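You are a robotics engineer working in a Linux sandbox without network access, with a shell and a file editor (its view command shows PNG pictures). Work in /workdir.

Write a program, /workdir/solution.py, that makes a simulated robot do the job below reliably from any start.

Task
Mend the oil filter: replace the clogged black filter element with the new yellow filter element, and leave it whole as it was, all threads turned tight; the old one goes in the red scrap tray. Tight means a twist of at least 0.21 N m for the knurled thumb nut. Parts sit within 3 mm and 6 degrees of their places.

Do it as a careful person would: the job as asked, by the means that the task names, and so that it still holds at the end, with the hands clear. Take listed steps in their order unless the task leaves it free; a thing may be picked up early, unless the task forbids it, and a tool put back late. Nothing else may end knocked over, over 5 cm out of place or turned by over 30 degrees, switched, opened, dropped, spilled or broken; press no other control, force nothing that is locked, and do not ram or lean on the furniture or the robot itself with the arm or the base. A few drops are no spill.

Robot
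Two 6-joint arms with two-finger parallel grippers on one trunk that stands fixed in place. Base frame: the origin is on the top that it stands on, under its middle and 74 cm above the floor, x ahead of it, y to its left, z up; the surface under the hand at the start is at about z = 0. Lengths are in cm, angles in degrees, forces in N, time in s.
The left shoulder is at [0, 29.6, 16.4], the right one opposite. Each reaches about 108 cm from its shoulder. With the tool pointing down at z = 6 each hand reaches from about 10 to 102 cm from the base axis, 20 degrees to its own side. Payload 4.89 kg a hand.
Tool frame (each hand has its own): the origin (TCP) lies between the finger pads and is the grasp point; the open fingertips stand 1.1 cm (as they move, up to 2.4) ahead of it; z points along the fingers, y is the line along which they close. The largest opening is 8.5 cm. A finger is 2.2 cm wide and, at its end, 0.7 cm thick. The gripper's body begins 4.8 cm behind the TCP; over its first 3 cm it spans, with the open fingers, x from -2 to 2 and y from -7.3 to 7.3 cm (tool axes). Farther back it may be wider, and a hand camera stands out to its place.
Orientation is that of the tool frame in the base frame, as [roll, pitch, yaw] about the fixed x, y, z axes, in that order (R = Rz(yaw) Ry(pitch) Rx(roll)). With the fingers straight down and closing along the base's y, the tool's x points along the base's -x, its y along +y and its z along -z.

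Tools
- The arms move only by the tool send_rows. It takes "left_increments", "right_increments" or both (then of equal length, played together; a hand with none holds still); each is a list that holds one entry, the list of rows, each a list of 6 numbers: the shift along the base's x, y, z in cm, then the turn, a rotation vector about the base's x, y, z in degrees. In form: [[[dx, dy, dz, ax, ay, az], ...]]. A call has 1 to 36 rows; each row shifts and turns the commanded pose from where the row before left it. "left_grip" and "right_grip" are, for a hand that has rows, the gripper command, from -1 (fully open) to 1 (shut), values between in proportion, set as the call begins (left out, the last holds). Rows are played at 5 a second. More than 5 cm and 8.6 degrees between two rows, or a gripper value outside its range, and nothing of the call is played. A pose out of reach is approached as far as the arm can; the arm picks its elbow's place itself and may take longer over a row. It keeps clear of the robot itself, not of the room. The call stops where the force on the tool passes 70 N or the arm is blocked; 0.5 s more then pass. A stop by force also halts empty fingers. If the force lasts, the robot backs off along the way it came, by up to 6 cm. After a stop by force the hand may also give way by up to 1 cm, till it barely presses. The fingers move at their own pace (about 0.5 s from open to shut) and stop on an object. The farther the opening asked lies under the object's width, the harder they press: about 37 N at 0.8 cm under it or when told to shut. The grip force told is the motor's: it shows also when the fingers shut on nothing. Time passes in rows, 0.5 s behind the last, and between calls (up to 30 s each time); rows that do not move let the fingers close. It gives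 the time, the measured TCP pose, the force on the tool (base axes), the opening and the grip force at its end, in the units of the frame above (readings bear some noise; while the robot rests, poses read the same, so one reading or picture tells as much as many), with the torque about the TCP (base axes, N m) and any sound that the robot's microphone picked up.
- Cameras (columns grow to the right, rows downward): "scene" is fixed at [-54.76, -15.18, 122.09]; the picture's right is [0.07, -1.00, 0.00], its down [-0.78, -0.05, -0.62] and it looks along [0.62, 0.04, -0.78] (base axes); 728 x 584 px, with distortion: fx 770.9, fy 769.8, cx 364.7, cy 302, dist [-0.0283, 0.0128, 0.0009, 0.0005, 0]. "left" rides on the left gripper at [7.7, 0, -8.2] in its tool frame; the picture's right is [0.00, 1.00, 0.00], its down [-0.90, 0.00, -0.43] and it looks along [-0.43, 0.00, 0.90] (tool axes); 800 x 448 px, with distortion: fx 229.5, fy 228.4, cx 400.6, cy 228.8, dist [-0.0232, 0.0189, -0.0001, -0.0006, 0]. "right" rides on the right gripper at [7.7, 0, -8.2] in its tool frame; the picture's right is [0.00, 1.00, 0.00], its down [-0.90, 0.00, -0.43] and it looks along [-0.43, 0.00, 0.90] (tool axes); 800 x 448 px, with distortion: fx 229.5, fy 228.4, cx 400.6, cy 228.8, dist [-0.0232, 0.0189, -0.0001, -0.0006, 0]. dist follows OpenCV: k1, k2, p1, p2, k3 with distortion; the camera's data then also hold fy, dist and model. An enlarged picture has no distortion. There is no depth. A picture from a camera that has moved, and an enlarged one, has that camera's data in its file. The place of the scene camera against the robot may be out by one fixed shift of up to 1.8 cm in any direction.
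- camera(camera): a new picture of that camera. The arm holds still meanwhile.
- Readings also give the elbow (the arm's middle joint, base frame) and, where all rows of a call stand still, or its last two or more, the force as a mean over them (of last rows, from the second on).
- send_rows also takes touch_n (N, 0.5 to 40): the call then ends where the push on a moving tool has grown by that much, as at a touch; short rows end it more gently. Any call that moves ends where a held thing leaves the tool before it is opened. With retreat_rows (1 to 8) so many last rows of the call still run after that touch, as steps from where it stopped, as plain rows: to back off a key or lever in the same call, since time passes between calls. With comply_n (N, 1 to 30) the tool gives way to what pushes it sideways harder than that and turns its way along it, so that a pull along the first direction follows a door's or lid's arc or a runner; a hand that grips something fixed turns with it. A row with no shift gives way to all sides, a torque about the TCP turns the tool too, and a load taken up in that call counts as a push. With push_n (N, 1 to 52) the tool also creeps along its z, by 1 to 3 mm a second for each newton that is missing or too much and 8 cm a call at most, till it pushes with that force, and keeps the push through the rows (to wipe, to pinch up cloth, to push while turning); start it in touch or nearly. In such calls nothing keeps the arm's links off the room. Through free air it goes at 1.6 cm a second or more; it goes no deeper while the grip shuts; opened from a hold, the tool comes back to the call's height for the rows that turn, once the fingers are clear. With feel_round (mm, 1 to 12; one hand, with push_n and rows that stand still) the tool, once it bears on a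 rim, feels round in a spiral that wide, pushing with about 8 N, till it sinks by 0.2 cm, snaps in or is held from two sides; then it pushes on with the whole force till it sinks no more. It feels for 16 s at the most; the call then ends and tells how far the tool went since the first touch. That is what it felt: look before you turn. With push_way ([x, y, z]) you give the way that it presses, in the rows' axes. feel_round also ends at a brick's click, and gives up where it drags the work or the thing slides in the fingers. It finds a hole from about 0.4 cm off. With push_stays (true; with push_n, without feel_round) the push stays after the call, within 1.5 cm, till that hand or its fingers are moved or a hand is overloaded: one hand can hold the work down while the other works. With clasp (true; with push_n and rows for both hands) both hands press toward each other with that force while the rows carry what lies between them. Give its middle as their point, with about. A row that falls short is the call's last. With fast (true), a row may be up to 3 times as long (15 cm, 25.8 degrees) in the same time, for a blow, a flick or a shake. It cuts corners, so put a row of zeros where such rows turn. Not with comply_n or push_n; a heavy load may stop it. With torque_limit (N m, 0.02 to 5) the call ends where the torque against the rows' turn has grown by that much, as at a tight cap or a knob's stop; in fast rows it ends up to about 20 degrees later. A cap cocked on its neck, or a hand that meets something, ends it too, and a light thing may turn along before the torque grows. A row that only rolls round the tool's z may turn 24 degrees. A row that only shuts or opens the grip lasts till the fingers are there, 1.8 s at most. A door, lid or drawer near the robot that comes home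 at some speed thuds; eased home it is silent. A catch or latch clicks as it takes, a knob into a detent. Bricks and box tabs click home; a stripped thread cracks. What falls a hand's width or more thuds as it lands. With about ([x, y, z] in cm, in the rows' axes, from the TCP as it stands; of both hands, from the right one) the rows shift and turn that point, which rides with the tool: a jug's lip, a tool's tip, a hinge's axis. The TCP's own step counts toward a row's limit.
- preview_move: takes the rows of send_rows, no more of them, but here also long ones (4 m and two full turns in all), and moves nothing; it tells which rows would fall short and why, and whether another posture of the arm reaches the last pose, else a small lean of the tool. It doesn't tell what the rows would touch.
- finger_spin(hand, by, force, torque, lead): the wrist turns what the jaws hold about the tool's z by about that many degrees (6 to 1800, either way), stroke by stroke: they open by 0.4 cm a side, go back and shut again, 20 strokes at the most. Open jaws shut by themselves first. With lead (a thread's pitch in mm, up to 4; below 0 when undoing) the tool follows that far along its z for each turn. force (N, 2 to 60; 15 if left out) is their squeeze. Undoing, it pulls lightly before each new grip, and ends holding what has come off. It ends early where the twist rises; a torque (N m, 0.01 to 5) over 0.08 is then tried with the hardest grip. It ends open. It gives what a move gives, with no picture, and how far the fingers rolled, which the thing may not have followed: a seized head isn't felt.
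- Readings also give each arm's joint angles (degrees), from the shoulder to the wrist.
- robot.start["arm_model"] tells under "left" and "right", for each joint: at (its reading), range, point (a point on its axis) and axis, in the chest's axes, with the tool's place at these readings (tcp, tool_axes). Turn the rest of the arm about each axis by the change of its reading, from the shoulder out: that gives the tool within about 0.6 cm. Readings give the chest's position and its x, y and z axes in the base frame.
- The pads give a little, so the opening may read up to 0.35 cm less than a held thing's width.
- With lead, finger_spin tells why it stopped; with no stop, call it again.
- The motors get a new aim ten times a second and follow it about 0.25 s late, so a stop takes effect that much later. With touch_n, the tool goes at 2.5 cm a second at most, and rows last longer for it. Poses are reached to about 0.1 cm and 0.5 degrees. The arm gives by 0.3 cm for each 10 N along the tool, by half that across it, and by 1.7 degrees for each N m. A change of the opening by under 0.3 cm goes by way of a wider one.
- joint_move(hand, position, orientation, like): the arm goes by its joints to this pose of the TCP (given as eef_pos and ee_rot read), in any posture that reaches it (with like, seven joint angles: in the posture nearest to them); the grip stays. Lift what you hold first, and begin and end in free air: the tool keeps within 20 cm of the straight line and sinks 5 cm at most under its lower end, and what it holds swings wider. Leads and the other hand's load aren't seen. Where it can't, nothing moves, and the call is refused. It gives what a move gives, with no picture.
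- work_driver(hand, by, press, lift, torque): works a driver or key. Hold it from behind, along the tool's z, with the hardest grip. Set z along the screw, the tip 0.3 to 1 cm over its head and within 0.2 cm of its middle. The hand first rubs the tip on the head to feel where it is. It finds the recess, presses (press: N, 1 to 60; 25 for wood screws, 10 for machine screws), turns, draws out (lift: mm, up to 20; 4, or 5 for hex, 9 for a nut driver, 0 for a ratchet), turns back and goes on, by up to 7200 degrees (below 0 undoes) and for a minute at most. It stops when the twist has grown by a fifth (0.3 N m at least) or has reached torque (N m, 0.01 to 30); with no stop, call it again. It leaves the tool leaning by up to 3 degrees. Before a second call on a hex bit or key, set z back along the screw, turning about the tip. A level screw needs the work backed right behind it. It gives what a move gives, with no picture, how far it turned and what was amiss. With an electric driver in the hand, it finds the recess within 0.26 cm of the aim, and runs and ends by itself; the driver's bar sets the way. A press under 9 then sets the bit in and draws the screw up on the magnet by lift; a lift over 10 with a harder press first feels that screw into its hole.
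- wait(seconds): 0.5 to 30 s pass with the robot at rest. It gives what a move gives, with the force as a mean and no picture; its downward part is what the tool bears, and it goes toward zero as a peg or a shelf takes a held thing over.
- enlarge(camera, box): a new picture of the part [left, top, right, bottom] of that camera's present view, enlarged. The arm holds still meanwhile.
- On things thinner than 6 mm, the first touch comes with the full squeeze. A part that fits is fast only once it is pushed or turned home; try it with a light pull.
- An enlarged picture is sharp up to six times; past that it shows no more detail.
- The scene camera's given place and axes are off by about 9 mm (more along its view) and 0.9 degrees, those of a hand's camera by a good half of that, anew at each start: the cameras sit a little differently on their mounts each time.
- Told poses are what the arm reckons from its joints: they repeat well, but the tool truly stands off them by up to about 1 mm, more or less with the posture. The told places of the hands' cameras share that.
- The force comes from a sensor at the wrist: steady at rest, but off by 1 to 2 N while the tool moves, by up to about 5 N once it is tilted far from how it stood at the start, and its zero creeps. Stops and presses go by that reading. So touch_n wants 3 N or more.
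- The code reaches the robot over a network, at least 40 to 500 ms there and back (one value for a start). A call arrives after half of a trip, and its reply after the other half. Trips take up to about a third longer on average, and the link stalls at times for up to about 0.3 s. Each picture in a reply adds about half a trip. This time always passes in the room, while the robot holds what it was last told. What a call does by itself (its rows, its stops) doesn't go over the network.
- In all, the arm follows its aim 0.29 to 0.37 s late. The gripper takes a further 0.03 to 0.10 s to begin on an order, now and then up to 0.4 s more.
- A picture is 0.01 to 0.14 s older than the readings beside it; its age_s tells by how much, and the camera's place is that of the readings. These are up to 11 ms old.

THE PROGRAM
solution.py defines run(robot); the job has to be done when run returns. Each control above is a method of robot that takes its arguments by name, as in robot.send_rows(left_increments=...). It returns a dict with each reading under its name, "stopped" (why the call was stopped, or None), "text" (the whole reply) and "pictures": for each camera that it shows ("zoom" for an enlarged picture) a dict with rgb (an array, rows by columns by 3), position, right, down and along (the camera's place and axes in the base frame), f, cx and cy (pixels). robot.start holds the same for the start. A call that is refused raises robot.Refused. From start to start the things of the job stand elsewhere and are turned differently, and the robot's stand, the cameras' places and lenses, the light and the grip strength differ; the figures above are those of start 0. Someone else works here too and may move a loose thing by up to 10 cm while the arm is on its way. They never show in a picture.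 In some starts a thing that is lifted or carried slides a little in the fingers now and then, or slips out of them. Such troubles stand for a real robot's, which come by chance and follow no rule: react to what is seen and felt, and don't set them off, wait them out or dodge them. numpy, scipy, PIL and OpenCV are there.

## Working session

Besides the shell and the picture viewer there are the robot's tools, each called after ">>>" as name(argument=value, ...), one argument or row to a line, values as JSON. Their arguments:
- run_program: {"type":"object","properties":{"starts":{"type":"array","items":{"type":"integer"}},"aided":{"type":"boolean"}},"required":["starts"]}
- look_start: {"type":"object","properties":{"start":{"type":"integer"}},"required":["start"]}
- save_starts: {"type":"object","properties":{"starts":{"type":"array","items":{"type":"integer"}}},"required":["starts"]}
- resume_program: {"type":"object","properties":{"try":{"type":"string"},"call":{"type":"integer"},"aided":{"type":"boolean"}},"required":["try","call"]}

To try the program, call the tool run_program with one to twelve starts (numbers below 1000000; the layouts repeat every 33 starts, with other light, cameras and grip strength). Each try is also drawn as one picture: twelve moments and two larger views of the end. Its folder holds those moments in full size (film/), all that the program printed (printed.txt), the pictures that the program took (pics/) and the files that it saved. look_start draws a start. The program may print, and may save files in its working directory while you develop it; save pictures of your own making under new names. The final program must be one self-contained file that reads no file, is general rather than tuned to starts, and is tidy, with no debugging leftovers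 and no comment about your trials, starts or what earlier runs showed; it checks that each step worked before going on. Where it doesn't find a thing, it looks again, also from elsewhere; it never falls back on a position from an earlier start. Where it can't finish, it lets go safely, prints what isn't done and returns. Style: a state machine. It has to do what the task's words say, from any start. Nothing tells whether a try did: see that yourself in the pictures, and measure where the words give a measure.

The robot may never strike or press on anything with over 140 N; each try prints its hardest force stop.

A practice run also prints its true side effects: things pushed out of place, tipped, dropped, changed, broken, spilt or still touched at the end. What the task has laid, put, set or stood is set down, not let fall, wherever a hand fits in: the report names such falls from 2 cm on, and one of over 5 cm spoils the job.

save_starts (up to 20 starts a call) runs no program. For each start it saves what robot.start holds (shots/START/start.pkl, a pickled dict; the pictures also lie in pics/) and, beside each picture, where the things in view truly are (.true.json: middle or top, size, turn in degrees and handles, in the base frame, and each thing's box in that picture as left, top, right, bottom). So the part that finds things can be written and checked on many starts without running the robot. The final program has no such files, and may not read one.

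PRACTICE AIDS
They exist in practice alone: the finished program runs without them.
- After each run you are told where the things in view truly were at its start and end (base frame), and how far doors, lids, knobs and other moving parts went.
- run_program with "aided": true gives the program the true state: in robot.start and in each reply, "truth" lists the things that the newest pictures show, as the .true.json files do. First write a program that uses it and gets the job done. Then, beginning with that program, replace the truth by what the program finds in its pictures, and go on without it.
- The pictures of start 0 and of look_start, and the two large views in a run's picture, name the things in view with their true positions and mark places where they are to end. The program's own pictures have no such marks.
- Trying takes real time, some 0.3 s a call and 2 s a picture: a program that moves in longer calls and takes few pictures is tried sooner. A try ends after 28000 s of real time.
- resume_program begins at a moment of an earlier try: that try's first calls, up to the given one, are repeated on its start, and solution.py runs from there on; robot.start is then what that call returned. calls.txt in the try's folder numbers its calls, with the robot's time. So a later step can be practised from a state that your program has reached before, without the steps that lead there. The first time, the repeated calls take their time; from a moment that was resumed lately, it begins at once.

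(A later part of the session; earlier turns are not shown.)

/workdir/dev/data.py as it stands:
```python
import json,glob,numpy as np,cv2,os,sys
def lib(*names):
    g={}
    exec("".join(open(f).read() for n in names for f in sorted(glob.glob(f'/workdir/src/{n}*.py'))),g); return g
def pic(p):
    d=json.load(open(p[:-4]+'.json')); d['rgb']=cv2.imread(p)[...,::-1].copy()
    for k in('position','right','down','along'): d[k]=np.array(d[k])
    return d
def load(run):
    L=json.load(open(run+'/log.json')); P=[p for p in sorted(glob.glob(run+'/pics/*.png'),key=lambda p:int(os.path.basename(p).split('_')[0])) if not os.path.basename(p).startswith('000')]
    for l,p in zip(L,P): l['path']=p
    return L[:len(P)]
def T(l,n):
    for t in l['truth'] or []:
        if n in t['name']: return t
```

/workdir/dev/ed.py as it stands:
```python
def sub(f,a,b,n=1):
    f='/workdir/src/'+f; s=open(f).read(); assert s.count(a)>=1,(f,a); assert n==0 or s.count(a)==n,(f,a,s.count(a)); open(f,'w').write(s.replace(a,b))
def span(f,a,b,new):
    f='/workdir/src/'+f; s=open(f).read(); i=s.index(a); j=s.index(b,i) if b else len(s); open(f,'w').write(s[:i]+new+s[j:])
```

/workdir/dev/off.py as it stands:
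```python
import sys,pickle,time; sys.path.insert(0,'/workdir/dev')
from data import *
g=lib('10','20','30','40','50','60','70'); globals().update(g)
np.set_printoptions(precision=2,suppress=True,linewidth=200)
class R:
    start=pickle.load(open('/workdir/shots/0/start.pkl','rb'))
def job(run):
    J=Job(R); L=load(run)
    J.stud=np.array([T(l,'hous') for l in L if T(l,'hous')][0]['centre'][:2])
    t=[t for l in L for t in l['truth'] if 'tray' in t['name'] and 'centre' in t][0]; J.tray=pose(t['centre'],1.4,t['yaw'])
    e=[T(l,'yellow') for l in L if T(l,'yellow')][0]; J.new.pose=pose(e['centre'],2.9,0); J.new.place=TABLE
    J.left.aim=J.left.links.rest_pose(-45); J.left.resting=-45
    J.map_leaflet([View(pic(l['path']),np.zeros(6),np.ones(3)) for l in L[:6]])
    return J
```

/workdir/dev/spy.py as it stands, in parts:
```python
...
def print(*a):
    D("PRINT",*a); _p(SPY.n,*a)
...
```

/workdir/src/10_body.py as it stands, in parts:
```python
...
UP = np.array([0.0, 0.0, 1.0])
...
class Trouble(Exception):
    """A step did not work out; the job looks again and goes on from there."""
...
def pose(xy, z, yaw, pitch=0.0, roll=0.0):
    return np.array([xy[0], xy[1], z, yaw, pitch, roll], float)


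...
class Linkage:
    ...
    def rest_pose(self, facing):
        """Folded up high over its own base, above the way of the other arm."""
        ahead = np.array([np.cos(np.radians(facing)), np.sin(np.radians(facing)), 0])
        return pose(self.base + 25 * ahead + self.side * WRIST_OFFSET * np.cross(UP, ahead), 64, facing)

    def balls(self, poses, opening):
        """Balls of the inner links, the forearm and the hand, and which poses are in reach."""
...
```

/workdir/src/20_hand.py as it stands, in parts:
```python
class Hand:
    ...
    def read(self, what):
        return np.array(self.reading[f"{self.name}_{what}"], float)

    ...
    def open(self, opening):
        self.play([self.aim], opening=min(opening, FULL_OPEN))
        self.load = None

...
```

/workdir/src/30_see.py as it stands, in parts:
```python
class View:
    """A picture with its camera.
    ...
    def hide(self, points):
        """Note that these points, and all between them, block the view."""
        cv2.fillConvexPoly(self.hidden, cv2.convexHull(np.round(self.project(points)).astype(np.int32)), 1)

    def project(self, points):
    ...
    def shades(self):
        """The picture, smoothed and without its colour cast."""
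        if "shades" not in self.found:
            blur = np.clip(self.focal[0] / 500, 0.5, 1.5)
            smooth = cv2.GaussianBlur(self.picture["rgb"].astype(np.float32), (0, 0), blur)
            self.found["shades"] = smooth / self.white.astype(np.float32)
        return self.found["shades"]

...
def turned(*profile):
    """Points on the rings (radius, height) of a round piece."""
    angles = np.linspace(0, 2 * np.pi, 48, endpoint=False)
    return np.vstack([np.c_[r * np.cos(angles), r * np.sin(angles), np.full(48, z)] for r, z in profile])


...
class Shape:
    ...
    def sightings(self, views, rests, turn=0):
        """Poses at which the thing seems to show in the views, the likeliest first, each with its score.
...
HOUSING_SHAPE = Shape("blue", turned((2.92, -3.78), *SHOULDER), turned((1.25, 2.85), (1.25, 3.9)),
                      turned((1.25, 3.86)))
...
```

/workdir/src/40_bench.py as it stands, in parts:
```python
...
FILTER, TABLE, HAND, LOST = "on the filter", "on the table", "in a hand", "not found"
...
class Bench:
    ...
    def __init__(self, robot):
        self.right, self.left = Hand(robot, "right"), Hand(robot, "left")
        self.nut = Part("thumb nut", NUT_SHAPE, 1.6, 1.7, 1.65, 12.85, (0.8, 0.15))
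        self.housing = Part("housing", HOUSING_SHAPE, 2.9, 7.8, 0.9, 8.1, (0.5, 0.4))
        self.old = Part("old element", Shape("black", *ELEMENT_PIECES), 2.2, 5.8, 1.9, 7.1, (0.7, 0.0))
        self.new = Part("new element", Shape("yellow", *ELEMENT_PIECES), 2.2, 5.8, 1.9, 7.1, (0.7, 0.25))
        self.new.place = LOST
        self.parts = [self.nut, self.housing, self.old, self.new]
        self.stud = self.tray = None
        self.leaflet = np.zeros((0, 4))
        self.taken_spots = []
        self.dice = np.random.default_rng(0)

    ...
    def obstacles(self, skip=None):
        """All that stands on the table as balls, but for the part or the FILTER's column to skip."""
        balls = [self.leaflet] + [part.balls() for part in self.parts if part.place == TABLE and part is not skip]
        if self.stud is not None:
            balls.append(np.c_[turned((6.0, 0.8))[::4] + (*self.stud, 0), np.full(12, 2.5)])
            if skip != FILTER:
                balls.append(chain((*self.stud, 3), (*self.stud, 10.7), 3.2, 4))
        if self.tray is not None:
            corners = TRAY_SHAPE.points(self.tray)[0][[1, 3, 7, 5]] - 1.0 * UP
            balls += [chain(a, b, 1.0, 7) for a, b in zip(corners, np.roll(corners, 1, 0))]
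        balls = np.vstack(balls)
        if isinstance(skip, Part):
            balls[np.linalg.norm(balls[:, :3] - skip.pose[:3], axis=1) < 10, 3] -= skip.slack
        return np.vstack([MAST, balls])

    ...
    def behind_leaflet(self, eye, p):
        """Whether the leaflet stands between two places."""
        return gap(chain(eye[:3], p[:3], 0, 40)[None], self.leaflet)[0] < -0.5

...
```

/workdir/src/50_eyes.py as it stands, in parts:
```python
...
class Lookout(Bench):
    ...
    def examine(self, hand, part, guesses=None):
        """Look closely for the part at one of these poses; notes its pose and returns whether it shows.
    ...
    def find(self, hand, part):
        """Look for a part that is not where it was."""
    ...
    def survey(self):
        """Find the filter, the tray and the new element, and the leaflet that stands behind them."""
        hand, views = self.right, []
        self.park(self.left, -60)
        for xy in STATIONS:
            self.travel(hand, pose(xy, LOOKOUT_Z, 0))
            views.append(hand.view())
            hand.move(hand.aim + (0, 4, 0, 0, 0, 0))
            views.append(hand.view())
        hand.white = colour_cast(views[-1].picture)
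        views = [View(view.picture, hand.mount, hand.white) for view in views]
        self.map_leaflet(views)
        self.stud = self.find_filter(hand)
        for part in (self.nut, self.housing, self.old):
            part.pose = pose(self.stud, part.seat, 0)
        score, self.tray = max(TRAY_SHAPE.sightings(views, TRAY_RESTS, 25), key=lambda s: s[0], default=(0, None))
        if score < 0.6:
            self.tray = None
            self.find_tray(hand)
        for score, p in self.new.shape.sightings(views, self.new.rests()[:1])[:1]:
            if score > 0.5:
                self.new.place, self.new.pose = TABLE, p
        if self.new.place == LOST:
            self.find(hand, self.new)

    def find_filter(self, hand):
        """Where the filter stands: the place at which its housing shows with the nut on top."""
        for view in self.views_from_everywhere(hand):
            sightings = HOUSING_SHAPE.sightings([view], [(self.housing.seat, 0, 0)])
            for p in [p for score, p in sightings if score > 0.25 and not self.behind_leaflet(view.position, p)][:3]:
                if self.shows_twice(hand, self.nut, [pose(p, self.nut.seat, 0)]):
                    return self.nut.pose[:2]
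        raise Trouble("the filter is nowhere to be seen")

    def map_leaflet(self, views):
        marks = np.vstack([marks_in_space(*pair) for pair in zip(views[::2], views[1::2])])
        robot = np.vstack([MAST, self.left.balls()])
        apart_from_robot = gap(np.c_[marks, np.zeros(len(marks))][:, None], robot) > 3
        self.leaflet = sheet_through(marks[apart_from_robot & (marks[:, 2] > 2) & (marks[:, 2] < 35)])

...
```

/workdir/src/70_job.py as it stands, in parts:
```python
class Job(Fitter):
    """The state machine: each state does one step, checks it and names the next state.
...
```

>>> run_program(
  starts=[198,200,202,210,212,215,219,221],
  aided=true,
)

```text
start 198: the program ran to its end; ended at 618 s after 378 calls; force stops 0; side effects: none; picture: runs/023_start198/film.png
truly, at the start (base frame, cm): yellow filter element middle [28.5, -8.0, 2.9], turned 40.0 degrees; blue filter housing middle [18.4, -9.9, 8.1], turned -45.0 degrees; knurled thumb nut middle [18.4, -9.9, 12.8], turned -45.0 degrees; red scrap tray top [5.9, 17.8, 0.4], turned -41.0 degrees; leaflet middle [43.1, 1.5, 13.3], turned -45.0 degrees
truly, at the end (base frame, cm): yellow filter element middle [18.4, -9.9, 7.1], turned 8.0 degrees; blue filter housing middle [18.4, -9.8, 8.1], turned -45.0 degrees; knurled thumb nut middle [18.4, -9.9, 12.8], turned -37.0 degrees; clogged black filter element middle [6.2, 18.0, 3.3], turned 165.0 degrees; red scrap tray top [5.9, 17.8, 0.4], turned -41.0 degrees
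280 Trouble: the thumb nut is not where it was.
371 The thumb nut is tightened with 0.40 N m.
378 Done: the new element is in, the nut is tight and the old element is in the tray.

start 200: the program ran to its end; ended at 685 s after 392 calls; force stops 0; side effects: none; picture: runs/023_start200/film.png
truly, at the start (base frame, cm): yellow filter element middle [6.6, -21.1, 2.9], turned 73.0 degrees; blue filter housing middle [11.0, 0.0, 8.1], turned -90.0 degrees; knurled thumb nut middle [11.0, 0.0, 12.8], turned -90.0 degrees; leaflet middle [35.4, -13.0, 13.3], turned -87.0 degrees
truly, at the end (base frame, cm): yellow filter element middle [11.0, 0.0, 7.1], turned 163.0 degrees; blue filter housing middle [11.0, 0.0, 8.1], turned -74.0 degrees; knurled thumb nut middle [11.0, 0.0, 12.8], turned 92.0 degrees; clogged black filter element middle [8.9, 16.6, 3.3], turned 15.0 degrees; red scrap tray top [9.1, 17.5, 0.4], turned -70.0 degrees
385 The thumb nut is tightened with 0.33 N m.
392 Done: the new element is in, the nut is tight and the old element is in the tray.

start 202: the program ran to its end; ended at 686 s after 408 calls; force stops 0; side effects: none; picture: runs/023_start202/film.png
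truly, at the start (base frame, cm): yellow filter element middle [3.3, -27.1, 2.9], turned 18.0 degrees; blue filter housing middle [6.0, -10.0, 8.1], turned -90.0 degrees; knurled thumb nut middle [6.0, -10.0, 12.8], turned -90.0 degrees; red scrap tray top [9.2, 18.9, 0.4], turned -69.0 degrees; leaflet middle [34.1, -9.1, 13.3], turned -85.0 degrees
truly, at the end (base frame, cm): yellow filter element middle [6.0, -10.0, 7.1], turned -13.0 degrees; blue filter housing middle [6.0, -10.0, 8.1], turned -28.0 degrees; knurled thumb nut middle [6.0, -10.0, 12.8], turned -91.0 degrees; clogged black filter element middle [9.2, 18.3, 3.3], turned -75.0 degrees; red scrap tray top [9.2, 18.9, 0.4], turned -69.0 degrees
218 Trouble: the right arm stopped: stopped in row 12 (right hand): the held thing left the tool; the commanded pose is now the measured one.
303 Trouble: the thumb nut is not where it was.
401 The thumb nut is tightened with 0.34 N m.
408 Done: the new element is in, the nut is tight and the old element is in the tray.

start 210: the program ran to its end; ended at 560 s after 252 calls; force stops 0; side effects: of can is still touched; picture: runs/023_start210/film.png
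truly, at the start (base frame, cm): yellow filter element middle [2.4, -29.0, 2.9], turned -13.0 degrees; blue filter housing middle [6.0, -10.0, 8.1], turned -90.0 degrees; knurled thumb nut middle [6.0, -10.0, 12.8], turned -90.0 degrees; red scrap tray top [13.0, 15.8, 0.4], turned -127.0 degrees; leaflet middle [36.0, -20.5, 13.3], turned -72.0 degrees
truly, at the end (base frame, cm): yellow filter element middle [24.0, 27.9, 2.9], turned -67.0 degrees; blue filter housing middle [46.4, 18.2, 18.8], turned -93.0 degrees; knurled thumb nut middle [19.9, 4.0, 0.9], turned 167.0 degrees; clogged black filter element middle [6.0, -10.0, 7.1], turned -90.0 degrees; red scrap tray top [13.0, 15.8, 0.4], turned -127.0 degrees; red scrap tray middle [13.0, 15.8, 1.4], turned -127.0 degrees; leaflet middle [36.0, -20.5, 13.3], turned -72.0 degrees
 is now the measured one.
224 Trouble: the right arm stopped: stopped in row 1 (right hand): the arm was blocked (forearm on something outside); the commanded pose is now the measured one.
226 Trouble: the right arm stopped: stopped in row 1 (right hand): the arm was blocked (forearm on something outside); the commanded pose is now the measured one.
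228 Trouble: the right arm stopped: stopped in row 1 (right hand): the arm was blocked (forearm on something outside); the commanded pose is now the measured one.
230 Trouble: the right arm stopped: stopped in row 1 (right hand): the arm was blocked (forearm on something outside); the commanded pose is now the measured one.
232 Trouble: the right arm stopped: stopped in row 1 (right hand): the arm was blocked (forearm on something outside); the commanded pose is now the measured one.
234 Trouble: the right arm stopped: stopped in row 1 (right hand): the arm was blocked (forearm on something outside); the commanded pose is now the measured one.
236 Trouble: the right arm stopped: stopped in row 1 (right hand): the arm was blocked (forearm on something outside); the commanded pose is now the measured one.
238 Trouble: the right arm stopped: stopped in row 1 (right hand): the arm was blocked (forearm on something outside); the commanded pose is now the measured one.
240 Trouble: the right arm stopped: stopped in row 1 (right hand): the arm was blocked (forearm on something outside); the commanded pose is now the measured one.
242 Trouble: the right arm stopped: stopped in row 1 (right hand): the arm was blocked (forearm on something outside); the commanded pose is now the measured one.
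244 Trouble: the right arm stopped: stopped in row 1 (right hand): the arm was blocked (forearm on something outside); the commanded pose is now the measured one.
246 Trouble: the right arm stopped: stopped in row 1 (right hand): the arm was blocked (forearm on something outside); the commanded pose is now the measured one.
248 Trouble: the right arm stopped: stopped in row 1 (right hand): the arm was blocked (forearm on something outside); the commanded pose is now the measured one.
251 Trouble: the right arm stopped: stopped in row 1 (right hand): the arm was blocked (forearm on something outside); the commanded pose is now the measured one.
252 Not done: stopped at the step 'remove housing'.
252 The thumb nut is on the table.
252 The housing is in a hand.
252 The old element is on the filter.
252 The new element is on the table.

start 212: the program ran to its end; ended at 696 s after 411 calls; force stops 0; side effects: none; picture: runs/023_start212/film.png
truly, at the start (base frame, cm): yellow filter element middle [14.1, -19.1, 2.9], turned -166.0 degrees; blue filter housing middle [11.0, -5.0, 8.1], turned -90.0 degrees; knurled thumb nut middle [11.0, -5.0, 12.8], turned -90.0 degrees; red scrap tray top [5.5, 23.6, 0.4], turned -80.0 degrees; leaflet middle [38.0, -4.7, 13.3], turned -88.0 degrees
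truly, at the end (base frame, cm): yellow filter element middle [11.0, -5.0, 7.1], turned -165.0 degrees; blue filter housing middle [11.0, -4.9, 8.1], turned 179.0 degrees; knurled thumb nut middle [11.0, -5.0, 12.8], turned 143.0 degrees; clogged black filter element middle [5.9, 24.1, 3.3], turned -150.0 degrees; red scrap tray top [5.5, 23.6, 0.4], turned -80.0 degrees
279 Trouble: the housing is not where it was.
404 The thumb nut is tightened with 0.37 N m.
411 Done: the new element is in, the nut is tight and the old element is in the tray.

start 215: the program ran to its end; ended at 717 s after 397 calls; force stops 0; side effects: none; picture: runs/023_start215/film.png
truly, at the start (base frame, cm): yellow filter element middle [-0.3, -30.4, 2.9], turned -120.0 degrees; blue filter housing middle [6.0, -10.0, 8.1], turned -90.0 degrees; knurled thumb nut middle [6.0, -10.0, 12.8], turned -90.0 degrees; leaflet middle [37.1, -14.9, 13.3], turned -91.0 degrees
truly, at the end (base frame, cm): yellow filter element middle [6.0, -10.0, 7.1], turned -135.0 degrees; blue filter housing middle [5.9, -10.0, 8.1], turned -91.0 degrees; knurled thumb nut middle [6.0, -10.0, 12.8], turned 58.0 degrees; clogged black filter element middle [12.6, 16.3, 3.3], turned -75.0 degrees; red scrap tray top [12.9, 16.2, 0.4], turned -103.0 degrees
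390 The thumb nut is tightened with 0.38 N m.
397 Done: the new element is in, the nut is tight and the old element is in the tray.

start 219: the program ran to its end; ended at 629 s after 374 calls; force stops 0; side effects: none; picture: runs/023_start219/film.png
truly, at the start (base frame, cm): yellow filter element middle [17.4, -15.9, 2.9], turned -150.0 degrees; blue filter housing middle [11.0, -5.0, 8.1], turned -90.0 degrees; knurled thumb nut middle [11.0, -5.0, 12.8], turned -90.0 degrees; red scrap tray top [13.1, 18.0, 0.4], turned -103.0 degrees; leaflet middle [42.2, -6.0, 13.3], turned -87.0 degrees
truly, at the end (base frame, cm): yellow filter element middle [11.0, -5.0, 7.1], turned -164.0 degrees; blue filter housing middle [11.0, -4.9, 8.1], turned -95.0 degrees; knurled thumb nut middle [11.0, -5.0, 12.8], turned -114.0 degrees; clogged black filter element middle [12.8, 18.7, 3.3], turned -113.0 degrees; red scrap tray top [13.1, 18.0, 0.4], turned -103.0 degrees
239 Trouble: the housing is not where it was.
367 The thumb nut is tightened with 0.47 N m.
374 Done: the new element is in, the nut is tight and the old element is in the tray.

start 221: the program ran to its end; ended at 700 s after 386 calls; force stops 0; side effects: none; picture: runs/023_start221/film.png
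truly, at the start (base frame, cm): yellow filter element middle [7.7, -20.5, 2.9], turned -140.0 degrees; blue filter housing middle [18.4, -9.9, 8.1], turned -45.0 degrees; knurled thumb nut middle [18.4, -9.9, 12.8], turned -45.0 degrees; red scrap tray top [5.4, 16.5, 0.4], turned -58.0 degrees; leaflet middle [47.4, 3.5, 13.3], turned -34.0 degrees
truly, at the end (base frame, cm): yellow filter element middle [18.4, -9.8, 7.1], turned -140.0 degrees; blue filter housing middle [18.4, -9.8, 8.1], turned -29.0 degrees; knurled thumb nut middle [18.4, -9.9, 12.8], turned -131.0 degrees; clogged black filter element middle [5.0, 17.3, 3.3], turned -165.0 degrees; red scrap tray top [5.4, 16.5, 0.4], turned -58.0 degrees
379 The thumb nut is tightened with 0.33 N m.
386 Done: the new element is in, the nut is tight and the old element is in the tray.
```

```bash
cd /workdir; grep -v "is_bare True" runs/023_start210/detail.txt | cut -c1-200 | sed 's/  */ /g' | awk '$1<226' | grep -v "pull_at\|turn_nut" | cut -c1-190
```

```text
 0 0.0 look_round
 1 1.1 survey
 17 22.2 examine right thumb nut True [ 5.55 -9.78 12.95 0. 0. 0. ] sup 0.99 lik 0.88 ERR [-0.45 0.22 0.15] 0 
 19 26.1 examine right thumb nut False [ 5.55 -9.78 12.95 0. 0. 0. ] sup 0.66 lik 0.83 ERR [-0.45 0.22 0.15] 0 
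 21 29.9 hover right [22. -6. 40. -0. 0. 0.] clr 10.8 -60 
 23 29.9 examine right thumb nut False [ 5.55 -9.78 12.95 0. 0. 0. ] sup 1.0 lik 0.4 ERR [-0.45 0.22 0.15] 0 
 24 33.7 hover right [ 30. -22. 40. -0. 0. 0.] clr 10.8 -60 
 26 33.7 examine right thumb nut False [ 5.55 -9.78 12.95 0. 0. 0. ] sup 0.59 lik 0.33 ERR [-0.45 0.22 0.15] 0 
 27 38.4 hover right [34. 6. 40. 0. 0. 0.] clr 7.1 -60 
 29 44.7 hover right [ 30. -12. 40. 180. 0. 0.] clr 10.1 -60 
 31 47.8 hover right [ 24. 8. 40. 180. 0. 0.] clr 10.8 -60 
 33 47.8 examine right thumb nut False [ 5.55 -9.78 12.95 0. 0. 0. ] sup 0.56 lik 0.81 ERR [-0.45 0.22 0.15] 0 
 34 52.8 hover right [ 20. -14. 40. 90. 0. 0.] clr 10.8 -60 
 36 52.8 examine right thumb nut True [ 6.04 -10.32 12.98 0. 0. 0. ] sup 1.0 lik 0.87 ERR [ 0.04 -0.32 0.18] 0 
 38 55.9 examine right thumb nut True [ 6.04 -10.28 12.93 0. 0. 0. ] sup 1.0 lik 0.92 ERR [ 0.04 -0.28 0.13] 0 
 39 58.3 -> None [ 6.04 -10.28] [ 1.77 -29. 2.9 0. 0. 0. ] [12.13 16.06 1.4 53.33 0. 0. ] 224 sup 0 lik 0.97 [3.3s]
 39 58.3 learn_left_camera
 43 70.0 hover left [ 3.44 -8.78 24. 60. 0. 0. ] clr 2.9 45 
 47 76.1 hover left [ 6.04 -10.28 18.5 -30. 0. 0. ] clr 2.9 45 
 51 83.0 hover left [ 3.44 -8.78 24. -120. 0. 0. ] clr 2.9 45 
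 54 88.4 hover left [ 6.04 -10.28 18.5 -210. 0. 0. ] clr 3.6 45 
 56 89.7 learn_camera left [ 5.87 -9.99] [ 0.7 -0.02 -0.17 -0.33 -0.5 0.28] [0.97 1.01 1.02] sup 1.0 lik 0 
 56 89.7 learn_right_camera
 61 105.7 hover right [ 7.37 -12.58 24. 210. 0. 0. ] clr 6.1 -45 
 65 111.8 hover right [ 5.87 -9.99 18.5 120. 0. 0. ] clr 3.6 -45 
 69 119.2 hover right [ 6.64 -12.88 24. 15. 0. 0. ] clr 6.2 -45 
 72 124.6 hover right [ 5.87 -9.99 18.5 -75. 0. 0. ] clr 3.6 -45 
 74 125.8 learn_camera right [ 6.06 -9.89] [-0.2 0.38 0.33 0.01 -0.11 -0.54] [1. 1.01 0.99] sup 1.0 lik 0 
 76 129.6 hover right [ 6.06 -9.89 14.4 -75. 0. 0. ] clr 3.4 -45 
 76 129.6 arc (np.float64(-84.75), np.float64(215.25)) 
 79 134.4 examine right thumb nut True [ 6.05 -9.88 12.83 0. 0. 0. ] sup 1.0 lik 0.86 ERR [0.05 0.12 0.03] 0 
 96 162.7 gauge_stud . [ 6.06 -9.96] 
 96 162.7 learn_camera right [ 6.06 -9.89] [-0.19 0.36 0.29 0.11 -0.1 -0.54] [1. 1.01 0.99] sup 1.0 lik 0 
 96 162.7 get_element_ready
 96 162.7 bring_in_reach new element
 96 162.7 pick_up left new element [[ 1.77 -29. 4.8 -75. -12. 0. ]]
101 184.5 hover left new element [ 1.77 -29. 4.8 -75. -12. 0. ] clr 6.2 -90 
104 190.8 examine left new element True [ 2.29 -28.9 2.9 0. 0. 0. ] sup 1.0 lik 0.98 ERR [-0.11 0.1 0. ] 0 
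107 196.4 examine left new element True [ 2.26 -28.86 2.9 0. 0. 0. ] sup 0.98 lik 0.98 ERR [-0.14 0.14 0. ] 0 
112 204.2 measure_grasp left True [-0.09 -0.12 -2.01 11.9 ] [ 2.2 -29.11 18.22] sup 0.92 lik 0.86 ERR [-0.1 -0.11 -0.08] 0 
112 204.2 set_aside left
112 204.2 free_spot left (array([24., 28.]), '.') [2.5s]
113 212.7 hover left [ 24.31 28.15 4.89 -135. -11.9 0. ] clr 4.8 -90 
114 212.7 measure_grasp left True [-0.17 -0.09 -1.98 11.9 ] [23.97 27.94 18.48] sup 0.84 lik 0.84 ERR [-0.13 -0.06 -0.02] 0 
118 222.2 ! stopped in row 11 (left hand): touch [24.18, 28.02, 4.83] [-0.1, -0.3, 1.7] 4.35
119 222.2 measure_grasp left True [-0.16 -0.06 -1.96 11.9 ] [23.96 27.88 2.88] sup 0.94 lik 0.86 ERR [-0.04 -0.02 -0.02] 0 
119 222.2 lower left -0.02 [-0.1 -0.3 1.7] sup 0 lik 0 
122 226.3 examine left new element True [ 23.9 27.89 2.9 -135. 0. 0. ] sup 1.0 lik 0.99 ERR [-0.1 -0.01 0. ] 0 
122 226.3 remove_nut
122 226.3 lift_off thumb nut
122 226.3 unscrew
126 243.8 hover right [ 6.06 -9.96 14.4 -90. 0. 0. ] clr 5.3 -45.0 
126 243.8 arc (np.float64(-84.81), np.float64(215.19)) 
129 246.4 examine right thumb nut True [ 6.06 -9.85 12.88 0. 0. 0. ] sup 1.0 lik 0.86 ERR [0.06 0.15 0.08] 0 
197 407.0 measure_grasp right True [-0.01 0.05 -1.74 -0.1 ] [ 6.08 -9.97 18.11] sup 0.91 lik 0.9 ERR [ 0.08 0.03 -0.09] 1 
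197 407.0 set_aside right
197 407.0 free_spot right (array([20., 4.]), '.') [2.9s]
198 413.2 hover right [ 19.96 3.96 2.59 -60. 0.1 0. ] clr 2.4 -45.0 
199 413.2 measure_grasp right True [ 0.03 0.04 -1.67 -0.1 ] [20.07 3.98 18.15] sup 0.98 lik 0.85 ERR [ 0.17 -0.02 -0.05] 1 
203 422.5 ! stopped in row 10 (right hand): touch [20.02, 4.0, 2.54] [0.4, 1.2, 1.2] 3.07
204 422.5 measure_grasp right True [ 0.02 0.06 -1.73 -0.1 ] [20.08 4.01 0.81] sup 0.98 lik 0.88 ERR [ 0.18 0.01 -0.09] 0 
204 422.5 lower right -0.04 [0.4 1.2 1.2] sup 0 lik 0 
207 426.9 examine right thumb nut True [ 20.03 4.05 0.85 -60. 0. 0. ] sup 1.0 lik 0.94 ERR [ 0.13 0.05 -0.05] 0 
207 426.9 bring_in_reach thumb nut
207 426.9 remove_housing
207 426.9 lift_off housing
208 430.2 hover right [ 6.06 -9.96 9. -90. 0. 0. ] clr 3.6 -45.0 
210 431.6 examine right housing True [ 6.05 -9.82 8.15 0. 0. 0. ] sup 0.9 lik 0.91 ERR [0.05 0.18 0.05] 0 
217 449.6 measure_grasp right True [-0.11 0.05 -0.96 0. ] [ 6.09 -9.92 18.84] sup 0.82 lik 0.85 ERR [ 0.09 0.18 -0.06] 0 
217 449.6 set_aside right
217 449.6 free_spot right (array([48., 18.]), '.') [3.0s]
218 458.3 ! the right forearm leant on something, up to 103 N | hardest press of base, trunk or arm so far: 65 N | stops so far: 1 | stopped in row 18 (right hand [46.75, 17.31, 19.77] [-0.5
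218 458.3 PRINT Trouble: the right arm stopped: stopped in row 18 (right hand): the arm was blocked (forearm on something outside); the commanded pose is now the measured one.
218 458.3 recover
219 459.8 ! the right forearm leant on something, up to 5 N | hardest press of base, trunk or arm so far: 65 N | stops so far: 1 [46.71, 17.23, 19.75] [0.1, 0.7, 0.1] 5.76
219 459.8 remove_housing
219 459.8 set_aside right
219 459.8 free_spot right (array([48., 18.]), '.') [3.6s]
220 464.7 ! the right forearm leant on something, up to 37 N | hardest press of base, trunk or arm so far: 65 N | stops so far: 2 | stopped in row 1 (right hand): [46.75, 17.36, 19.78] [-0.1
220 464.7 PRINT Trouble: the right arm stopped: stopped in row 1 (right hand): the arm was blocked (forearm on something outside); the commanded pose is now the measured one.
220 464.7 recover
221 466.1 ! the right forearm leant on something, up to 8 N | hardest press of base, trunk or arm so far: 65 N | stops so far: 2 [46.74, 17.37, 19.77] [-0.1, 0.7, 0.1] 5.76
221 466.1 remove_housing
221 466.1 set_aside right
221 466.1 free_spot right (array([48., 18.]), '.') [3.4s]
222 470.9 ! the right forearm leant on something, up to 59 N | hardest press of base, trunk or arm so far: 65 N | stops so far: 3 | stopped in row 1 (right hand): [46.69, 17.5, 19.8] [0.4, 0
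222 470.9 PRINT Trouble: the right arm stopped: stopped in row 1 (right hand): the arm was blocked; the commanded pose is now the measured one.
222 470.9 recover
223 472.4 ! the right forearm leant on something, up to 11 N | hardest press of base, trunk or arm so far: 65 N | stops so far: 3 [46.69, 17.5, 19.8] [0.3, 0.3, 0.0] 5.76
223 472.4 remove_housing
223 472.4 set_aside right
223 472.4 free_spot right (array([48., 18.]), '.') [3.4s]
224 477.2 ! the right forearm leant on something, up to 69 N | hardest press of base, trunk or arm so far: 66 N | stops so far: 4 | stopped in row 1 (right hand): [46.73, 17.65, 19.81] [0.4,
224 477.2 PRINT Trouble: the right arm stopped: stopped in row 1 (right hand): the arm was blocked (forearm on something outside); the commanded pose is now the measured one.
224 477.2 recover
225 478.6 ! the right forearm leant on something, up to 7 N | hardest press of base, trunk or arm so far: 66 N | stops so far: 4 [46.72, 17.64, 19.78] [-0.1, 0.7, -0.5] 5.76
225 478.6 remove_housing
225 478.6 set_aside right
225 478.6 free_spot right (array([48., 18.]), '.') [3.4s]
```

View /workdir/runs/023_start210/film.png

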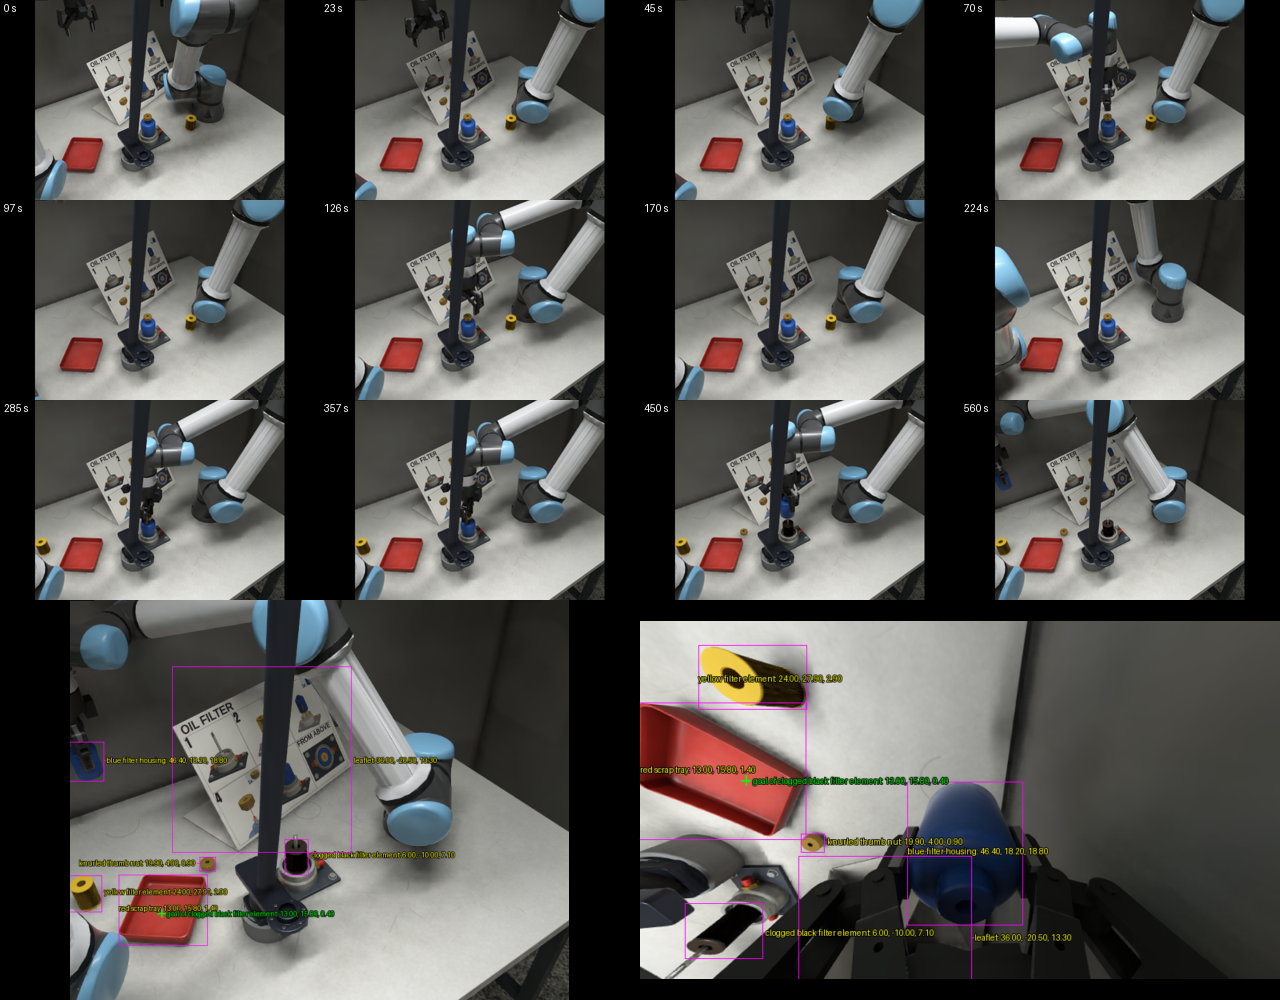

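```bash
cd /workdir
cat > /tmp/t.py <<'E'
exec(open('/workdir/dev/off.py').read())
import glob
out=[]
runs=[r for r in sorted(glob.glob('/workdir/runs/0[12]*_start*')) if os.path.exists(r+'/log.json') and r.split('/')[-1][:3] in ('014','015','023')]
for run in runs:
    L=load(run)
    views=[View(pic(l['path']),np.zeros(6),np.ones(3)) for l in L[:6]]
    X,Y=np.meshgrid(np.arange(100,-20,-.5),np.arange(60,-100,-.5),indexing='ij')
    P=np.stack([X,Y,0*X],-1)
    ims=[]
    for v in views[::2]:
        px=v.project(P).astype(np.float32)
        ims.append(cv2.remap(v.picture['rgb'],px,None,cv2.INTER_LINEAR))
    im=np.max(ims,0).astype(np.uint8)[...,::-1].copy()
    tr=np.array([T(l,'hous') for l in L if T(l,'hous')][0]['centre'])
    for x in range(0,100,20): cv2.line(im,(0,int((100-x)*2)),(6,int((100-x)*2)),(0,255,255),1)
    for y in range(-80,60,20): cv2.line(im,(int((60-y)*2),234),(int((60-y)*2),240),(0,255,255),1)
    cv2.putText(im,run.split('start')[-1]+' %d,%d'%tuple(tr[:2]),(2,12),0,.45,(0,255,0),1)
    out.append(im)
while len(out)%6: out.append(0*out[0])
cv2.imwrite('/workdir/dev/a.png',np.vstack([np.hstack(out[i:i+6]) for i in range(0,len(out),6)]))
E
rm -f dev/a.png; python3 /tmp/t.py; ls dev/a.png
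```

```text
dev/a.png
```

View /workdir/dev/a.png

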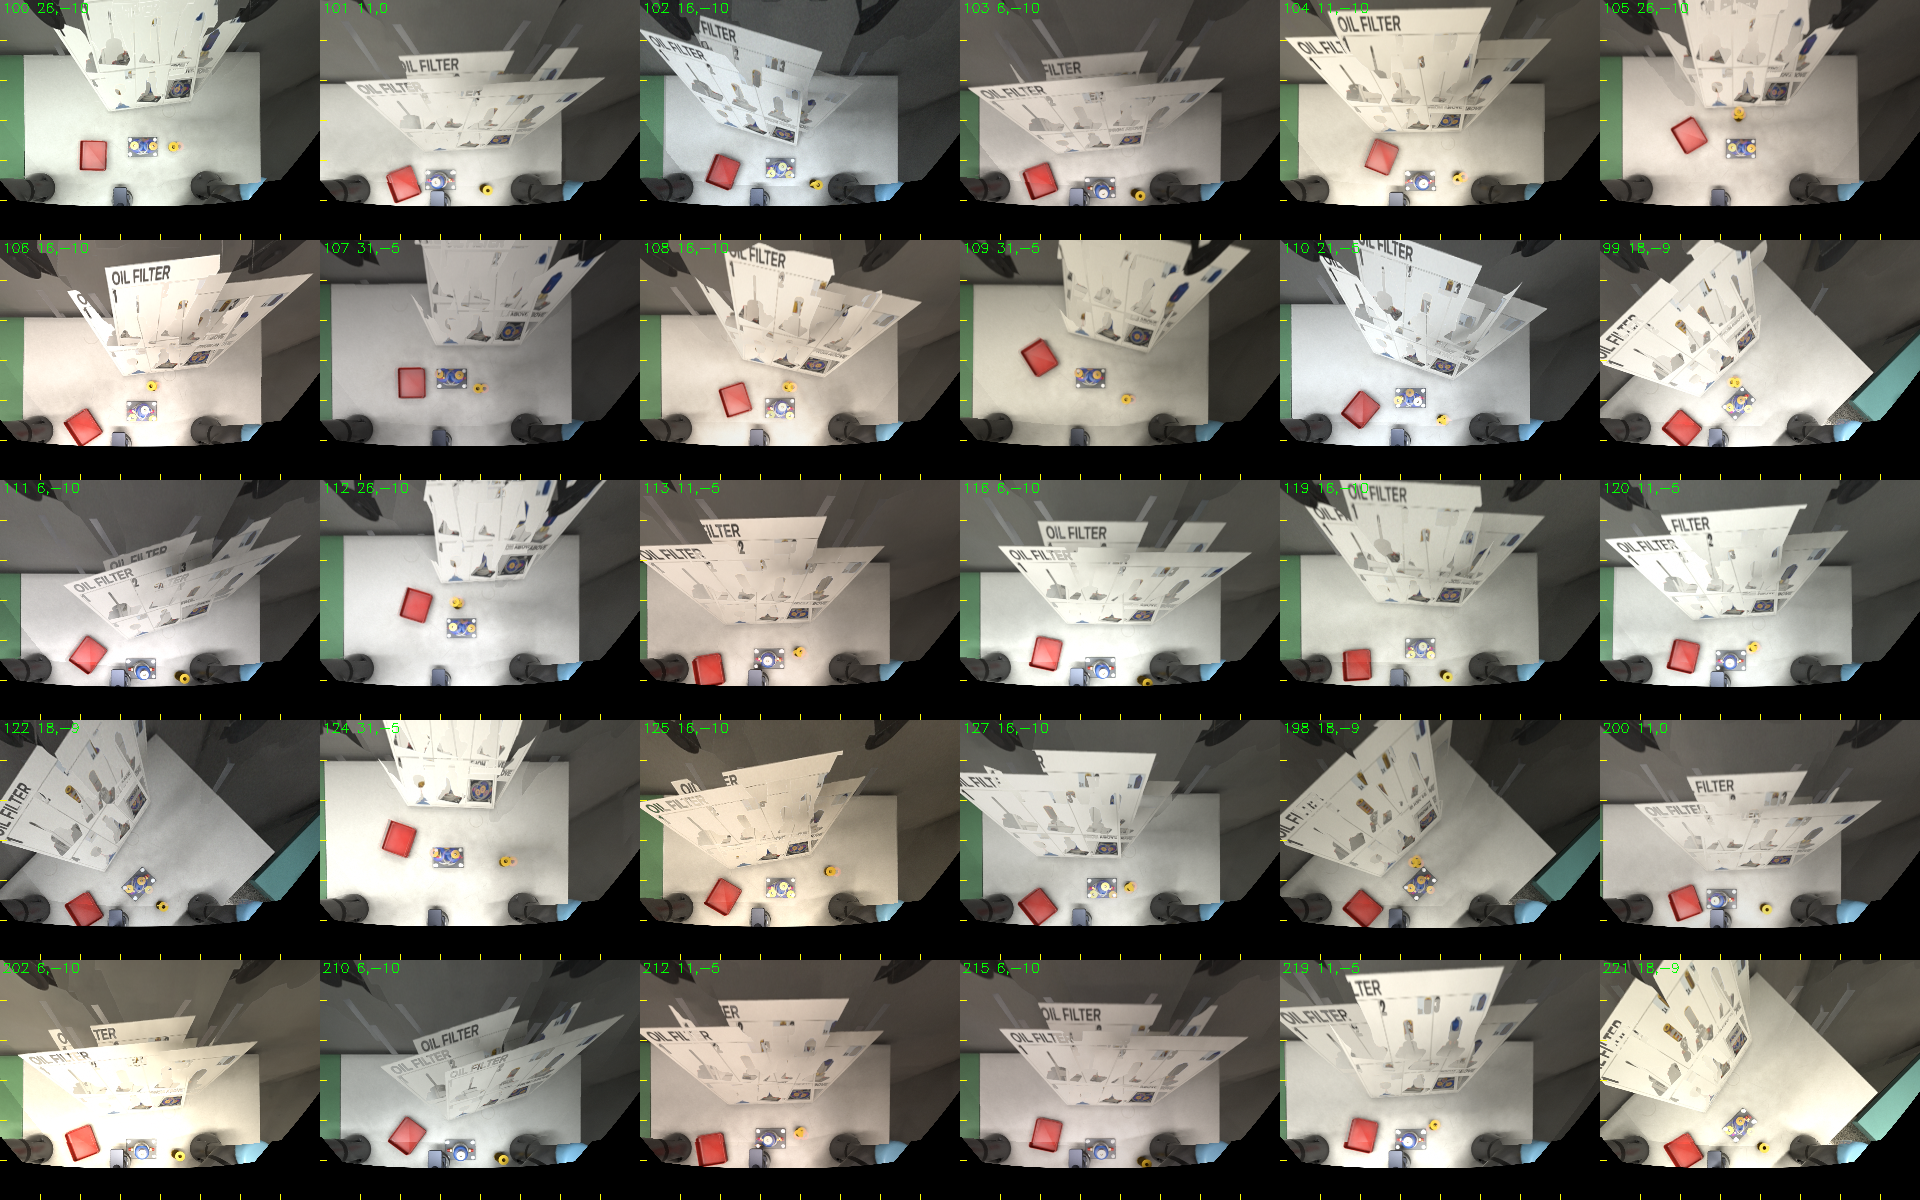

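```bash
cd /workdir; cat >> src/30_see.py <<'E'


def wall_behind(views, xy):
    """The wall behind this place as one huge ball: it begins along the line where the light table ends."""
    angles, distances, radius = np.radians(np.arange(-30, 76, 1.5)), np.arange(30.0, 70.0), 1e4
    normals = np.c_[np.cos(angles), np.sin(angles), 0 * angles][:, None, None]
    lines = (*xy, 0) + distances[:, None, None] * normals + np.arange(-60, 61, 2)[:, None] * np.cross(UP, normals)
    darkening = 0
    for view in views:
        pixels = view.project(lines).reshape(-1, lines.shape[2], 2).astype(np.float32)
        light = cv2.remap(view.shades().sum(2) + 1, pixels, None, cv2.INTER_LINEAR, borderValue=np.nan)
        light = light.reshape(lines.shape[:3])
        darkening += np.nansum(np.clip(1 - light[:, 2:] / light[:, :-2], 0, 0.2), 2)
    angle, distance = np.unravel_index(darkening.argmax(), darkening.shape)
    return np.r_[(*xy, 0) + (distances[distance + 1] + radius) * normals[angle, 0, 0], radius][None]
E
cat > /tmp/t.py <<'E'
exec(open('/workdir/dev/off.py').read())
import glob
runs=[r for r in sorted(glob.glob('/workdir/runs/0[12]*_start*')) if os.path.exists(r+'/log.json') and r.split('/')[-1][:3] in ('014','015','022','023')]
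for run in runs:
    L=load(run)
    views=[View(pic(l['path']),np.zeros(6),np.ones(3)) for l in L[:6]]
    tr=np.array([T(l,'hous') for l in L if T(l,'hous')][0]['centre'])
    t=time.time(); w=wall_behind(views,tr[:2])[0]; d=w[:2]-tr[:2]
    print(run[-8:],round(np.degrees(np.arctan2(d[1],d[0])),1),round(np.linalg.norm(d)-w[3],1),round(time.time()-t,2),end=' | ')
J=Job(R)
b=np.concatenate(J.right.links.balls(pose((46.75,17.31),19.8,30)[None],5.8)[:3],1)[0]; print((b[:,0]+b[:,3]).max())
E
python3 /tmp/t.py
```

```text
start100 1.5 47.0 0.12 | start101 0.0 48.0 0.09 | start102 0.0 47.0 0.09 | start103 4.5 51.0 0.09 | start104 0.0 48.0 0.09 | start105 0.0 45.0 0.09 | start106 0.0 45.0 0.09 | start107 0.0 47.0 0.09 | start108 0.0 46.0 0.09 | start109 0.0 46.0 0.1 | start110 0.0 47.0 0.1 | _start99 45.0 47.0 0.11 | start111 0.0 47.0 0.1 | start112 0.0 46.0 0.09 | start113 0.0 47.0 0.09 | start116 0.0 48.0 0.09 | start119 1.5 47.0 0.09 | start120 0.0 45.0 0.09 | start122 45.0 47.0 0.09 | start124 0.0 48.0 0.1 | start125 0.0 47.0 0.1 | start127 -3.0 55.0 0.1 | start133 0.0 47.0 0.1 | start134 1.5 48.0 0.1 | _start17 1.5 48.0 0.1 | _start23 45.0 46.0 0.1 | start198 43.5 47.0 0.1 | start200 0.0 48.0 0.11 | start202 0.0 47.0 0.1 | start210 0.0 46.0 0.11 | start212 0.0 47.0 0.1 | start215 0.0 47.0 0.1 | start219 0.0 49.0 0.1 | start221 45.0 48.0 0.1 | 54.4051965171627
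```

```bash
cd /workdir; cat > /tmp/e.py <<'E'
import sys; sys.path.insert(0,'/workdir/dev')
from ed import *
sub('30_see.py','''        light = cv2.remap(view.shades().sum(2) + 1, pixels, None, cv2.INTER_LINEAR, borderValue=np.nan)
        light = light.reshape(lines.shape[:3])
''','''        light = np.where(view.hidden, np.nan, view.shades().sum(2) + 1)
        light = cv2.remap(light, pixels, None, cv2.INTER_LINEAR, borderValue=np.nan).reshape(lines.shape[:3])
''')
sub('30_see.py','''        cv2.fillConvexPoly(self.hidden, cv2.convexHull(np.round(self.project(points)).astype(np.int32)), 1)
''','''        if len(points):
            cv2.fillConvexPoly(self.hidden, cv2.convexHull(np.round(self.project(points)).astype(np.int32)), 1)
''')
sub('40_bench.py','self.leaflet = np.zeros((0, 4))','self.leaflet = self.wall = np.zeros((0, 4))')
sub('40_bench.py','''        balls = [self.leaflet] + [part.balls() for part in self.parts if part.place == TABLE and part is not skip]
''','''        balls = [self.leaflet, self.wall]
        balls += [part.balls() for part in self.parts if part.place == TABLE and part is not skip]
''')
sub('50_eyes.py','''        if self.new.place == LOST:
            self.find(hand, self.new)

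''','''        if self.new.place == LOST:
            self.find(hand, self.new)

''')
sub('50_eyes.py','''        for part in (self.nut, self.housing, self.old):
            part.pose = pose(self.stud, part.seat, 0)
''','''        for part in (self.nut, self.housing, self.old):
            part.pose = pose(self.stud, part.seat, 0)
        for view in views:
            view.hide((self.leaflet[:, None, :3] + turned((4, 0), (4, 3))[::6]).reshape(-1, 3))
        self.wall = wall_behind(views, self.stud)
        views = [View(view.picture, hand.mount, hand.white) for view in views]
''')
span('50_eyes.py','            sightings = HOUSING_SHAPE.sightings([view], [(self','        raise Trouble("the filter is nowhere','''            for score, p in HOUSING_SHAPE.sightings([view], [(self.housing.seat, 0, 0)])[:2]:
                if (score > 0.4 and not self.behind_leaflet(view.position, p)
                        and self.examine(hand, self.nut, [pose(p, self.nut.seat, 0)])):
                    return self.nut.pose[:2]
''')
E
python3 /tmp/e.py
cat > /tmp/t.py <<'E'
exec(open('/workdir/dev/off.py').read())
import glob
runs=[r for r in sorted(glob.glob('/workdir/runs/0[12]*_start*')) if os.path.exists(r+'/log.json') and r.split('/')[-1][:3] in ('014','015','022','023')]
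for run in runs:
    L=load(run)
    views=[View(pic(l['path']),np.zeros(6),np.ones(3)) for l in L[:6]]
    J=Job(R); J.left.aim=J.left.links.rest_pose(-60); J.map_leaflet(views)
    for view in views: view.hide((J.leaflet[:, None, :3] + turned((4, 0), (4, 3))[::6]).reshape(-1, 3))
    tr=np.array([T(l,'hous') for l in L if T(l,'hous')][0]['centre'])
    t=time.time(); w=wall_behind(views,tr[:2])[0]; d=w[:2]-tr[:2]
    print(run[-8:],round(np.degrees(np.arctan2(d[1],d[0])),1),round(np.linalg.norm(d)-w[3],1),round(time.time()-t,2),end=' | ')
E
python3 /tmp/t.py
```

```text
start100 1.5 47.0 0.12 | start101 3.0 49.0 0.09 | start102 0.0 46.0 0.1 | start103 0.0 48.0 0.09 | start104 0.0 47.0 0.1 | start105 0.0 46.0 0.1 | start106 0.0 45.0 0.1 | start107 1.5 49.0 0.1 | start108 0.0 46.0 0.1 | start109 0.0 46.0 0.11 | start110 0.0 47.0 0.11 | _start99 43.5 47.0 0.11 | start111 0.0 47.0 0.11 | start112 0.0 46.0 0.11 | start113 0.0 47.0 0.11 | start116 0.0 47.0 0.11 | start119 1.5 47.0 0.11 | start120 0.0 45.0 0.11 | start122 45.0 47.0 0.11 | start124 0.0 48.0 0.11 | start125 0.0 46.0 0.11 | start127 1.5 46.0 0.12 | start133 0.0 47.0 0.11 | start134 0.0 47.0 0.11 | _start17 0.0 47.0 0.11 | _start23 45.0 46.0 0.11 | start198 43.5 47.0 0.11 | start200 3.0 49.0 0.11 | start202 0.0 46.0 0.11 | start210 0.0 46.0 0.11 | start212 0.0 47.0 0.11 | start215 0.0 47.0 0.11 | start219 0.0 48.0 0.1 | start221 45.0 48.0 0.11 | 
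```

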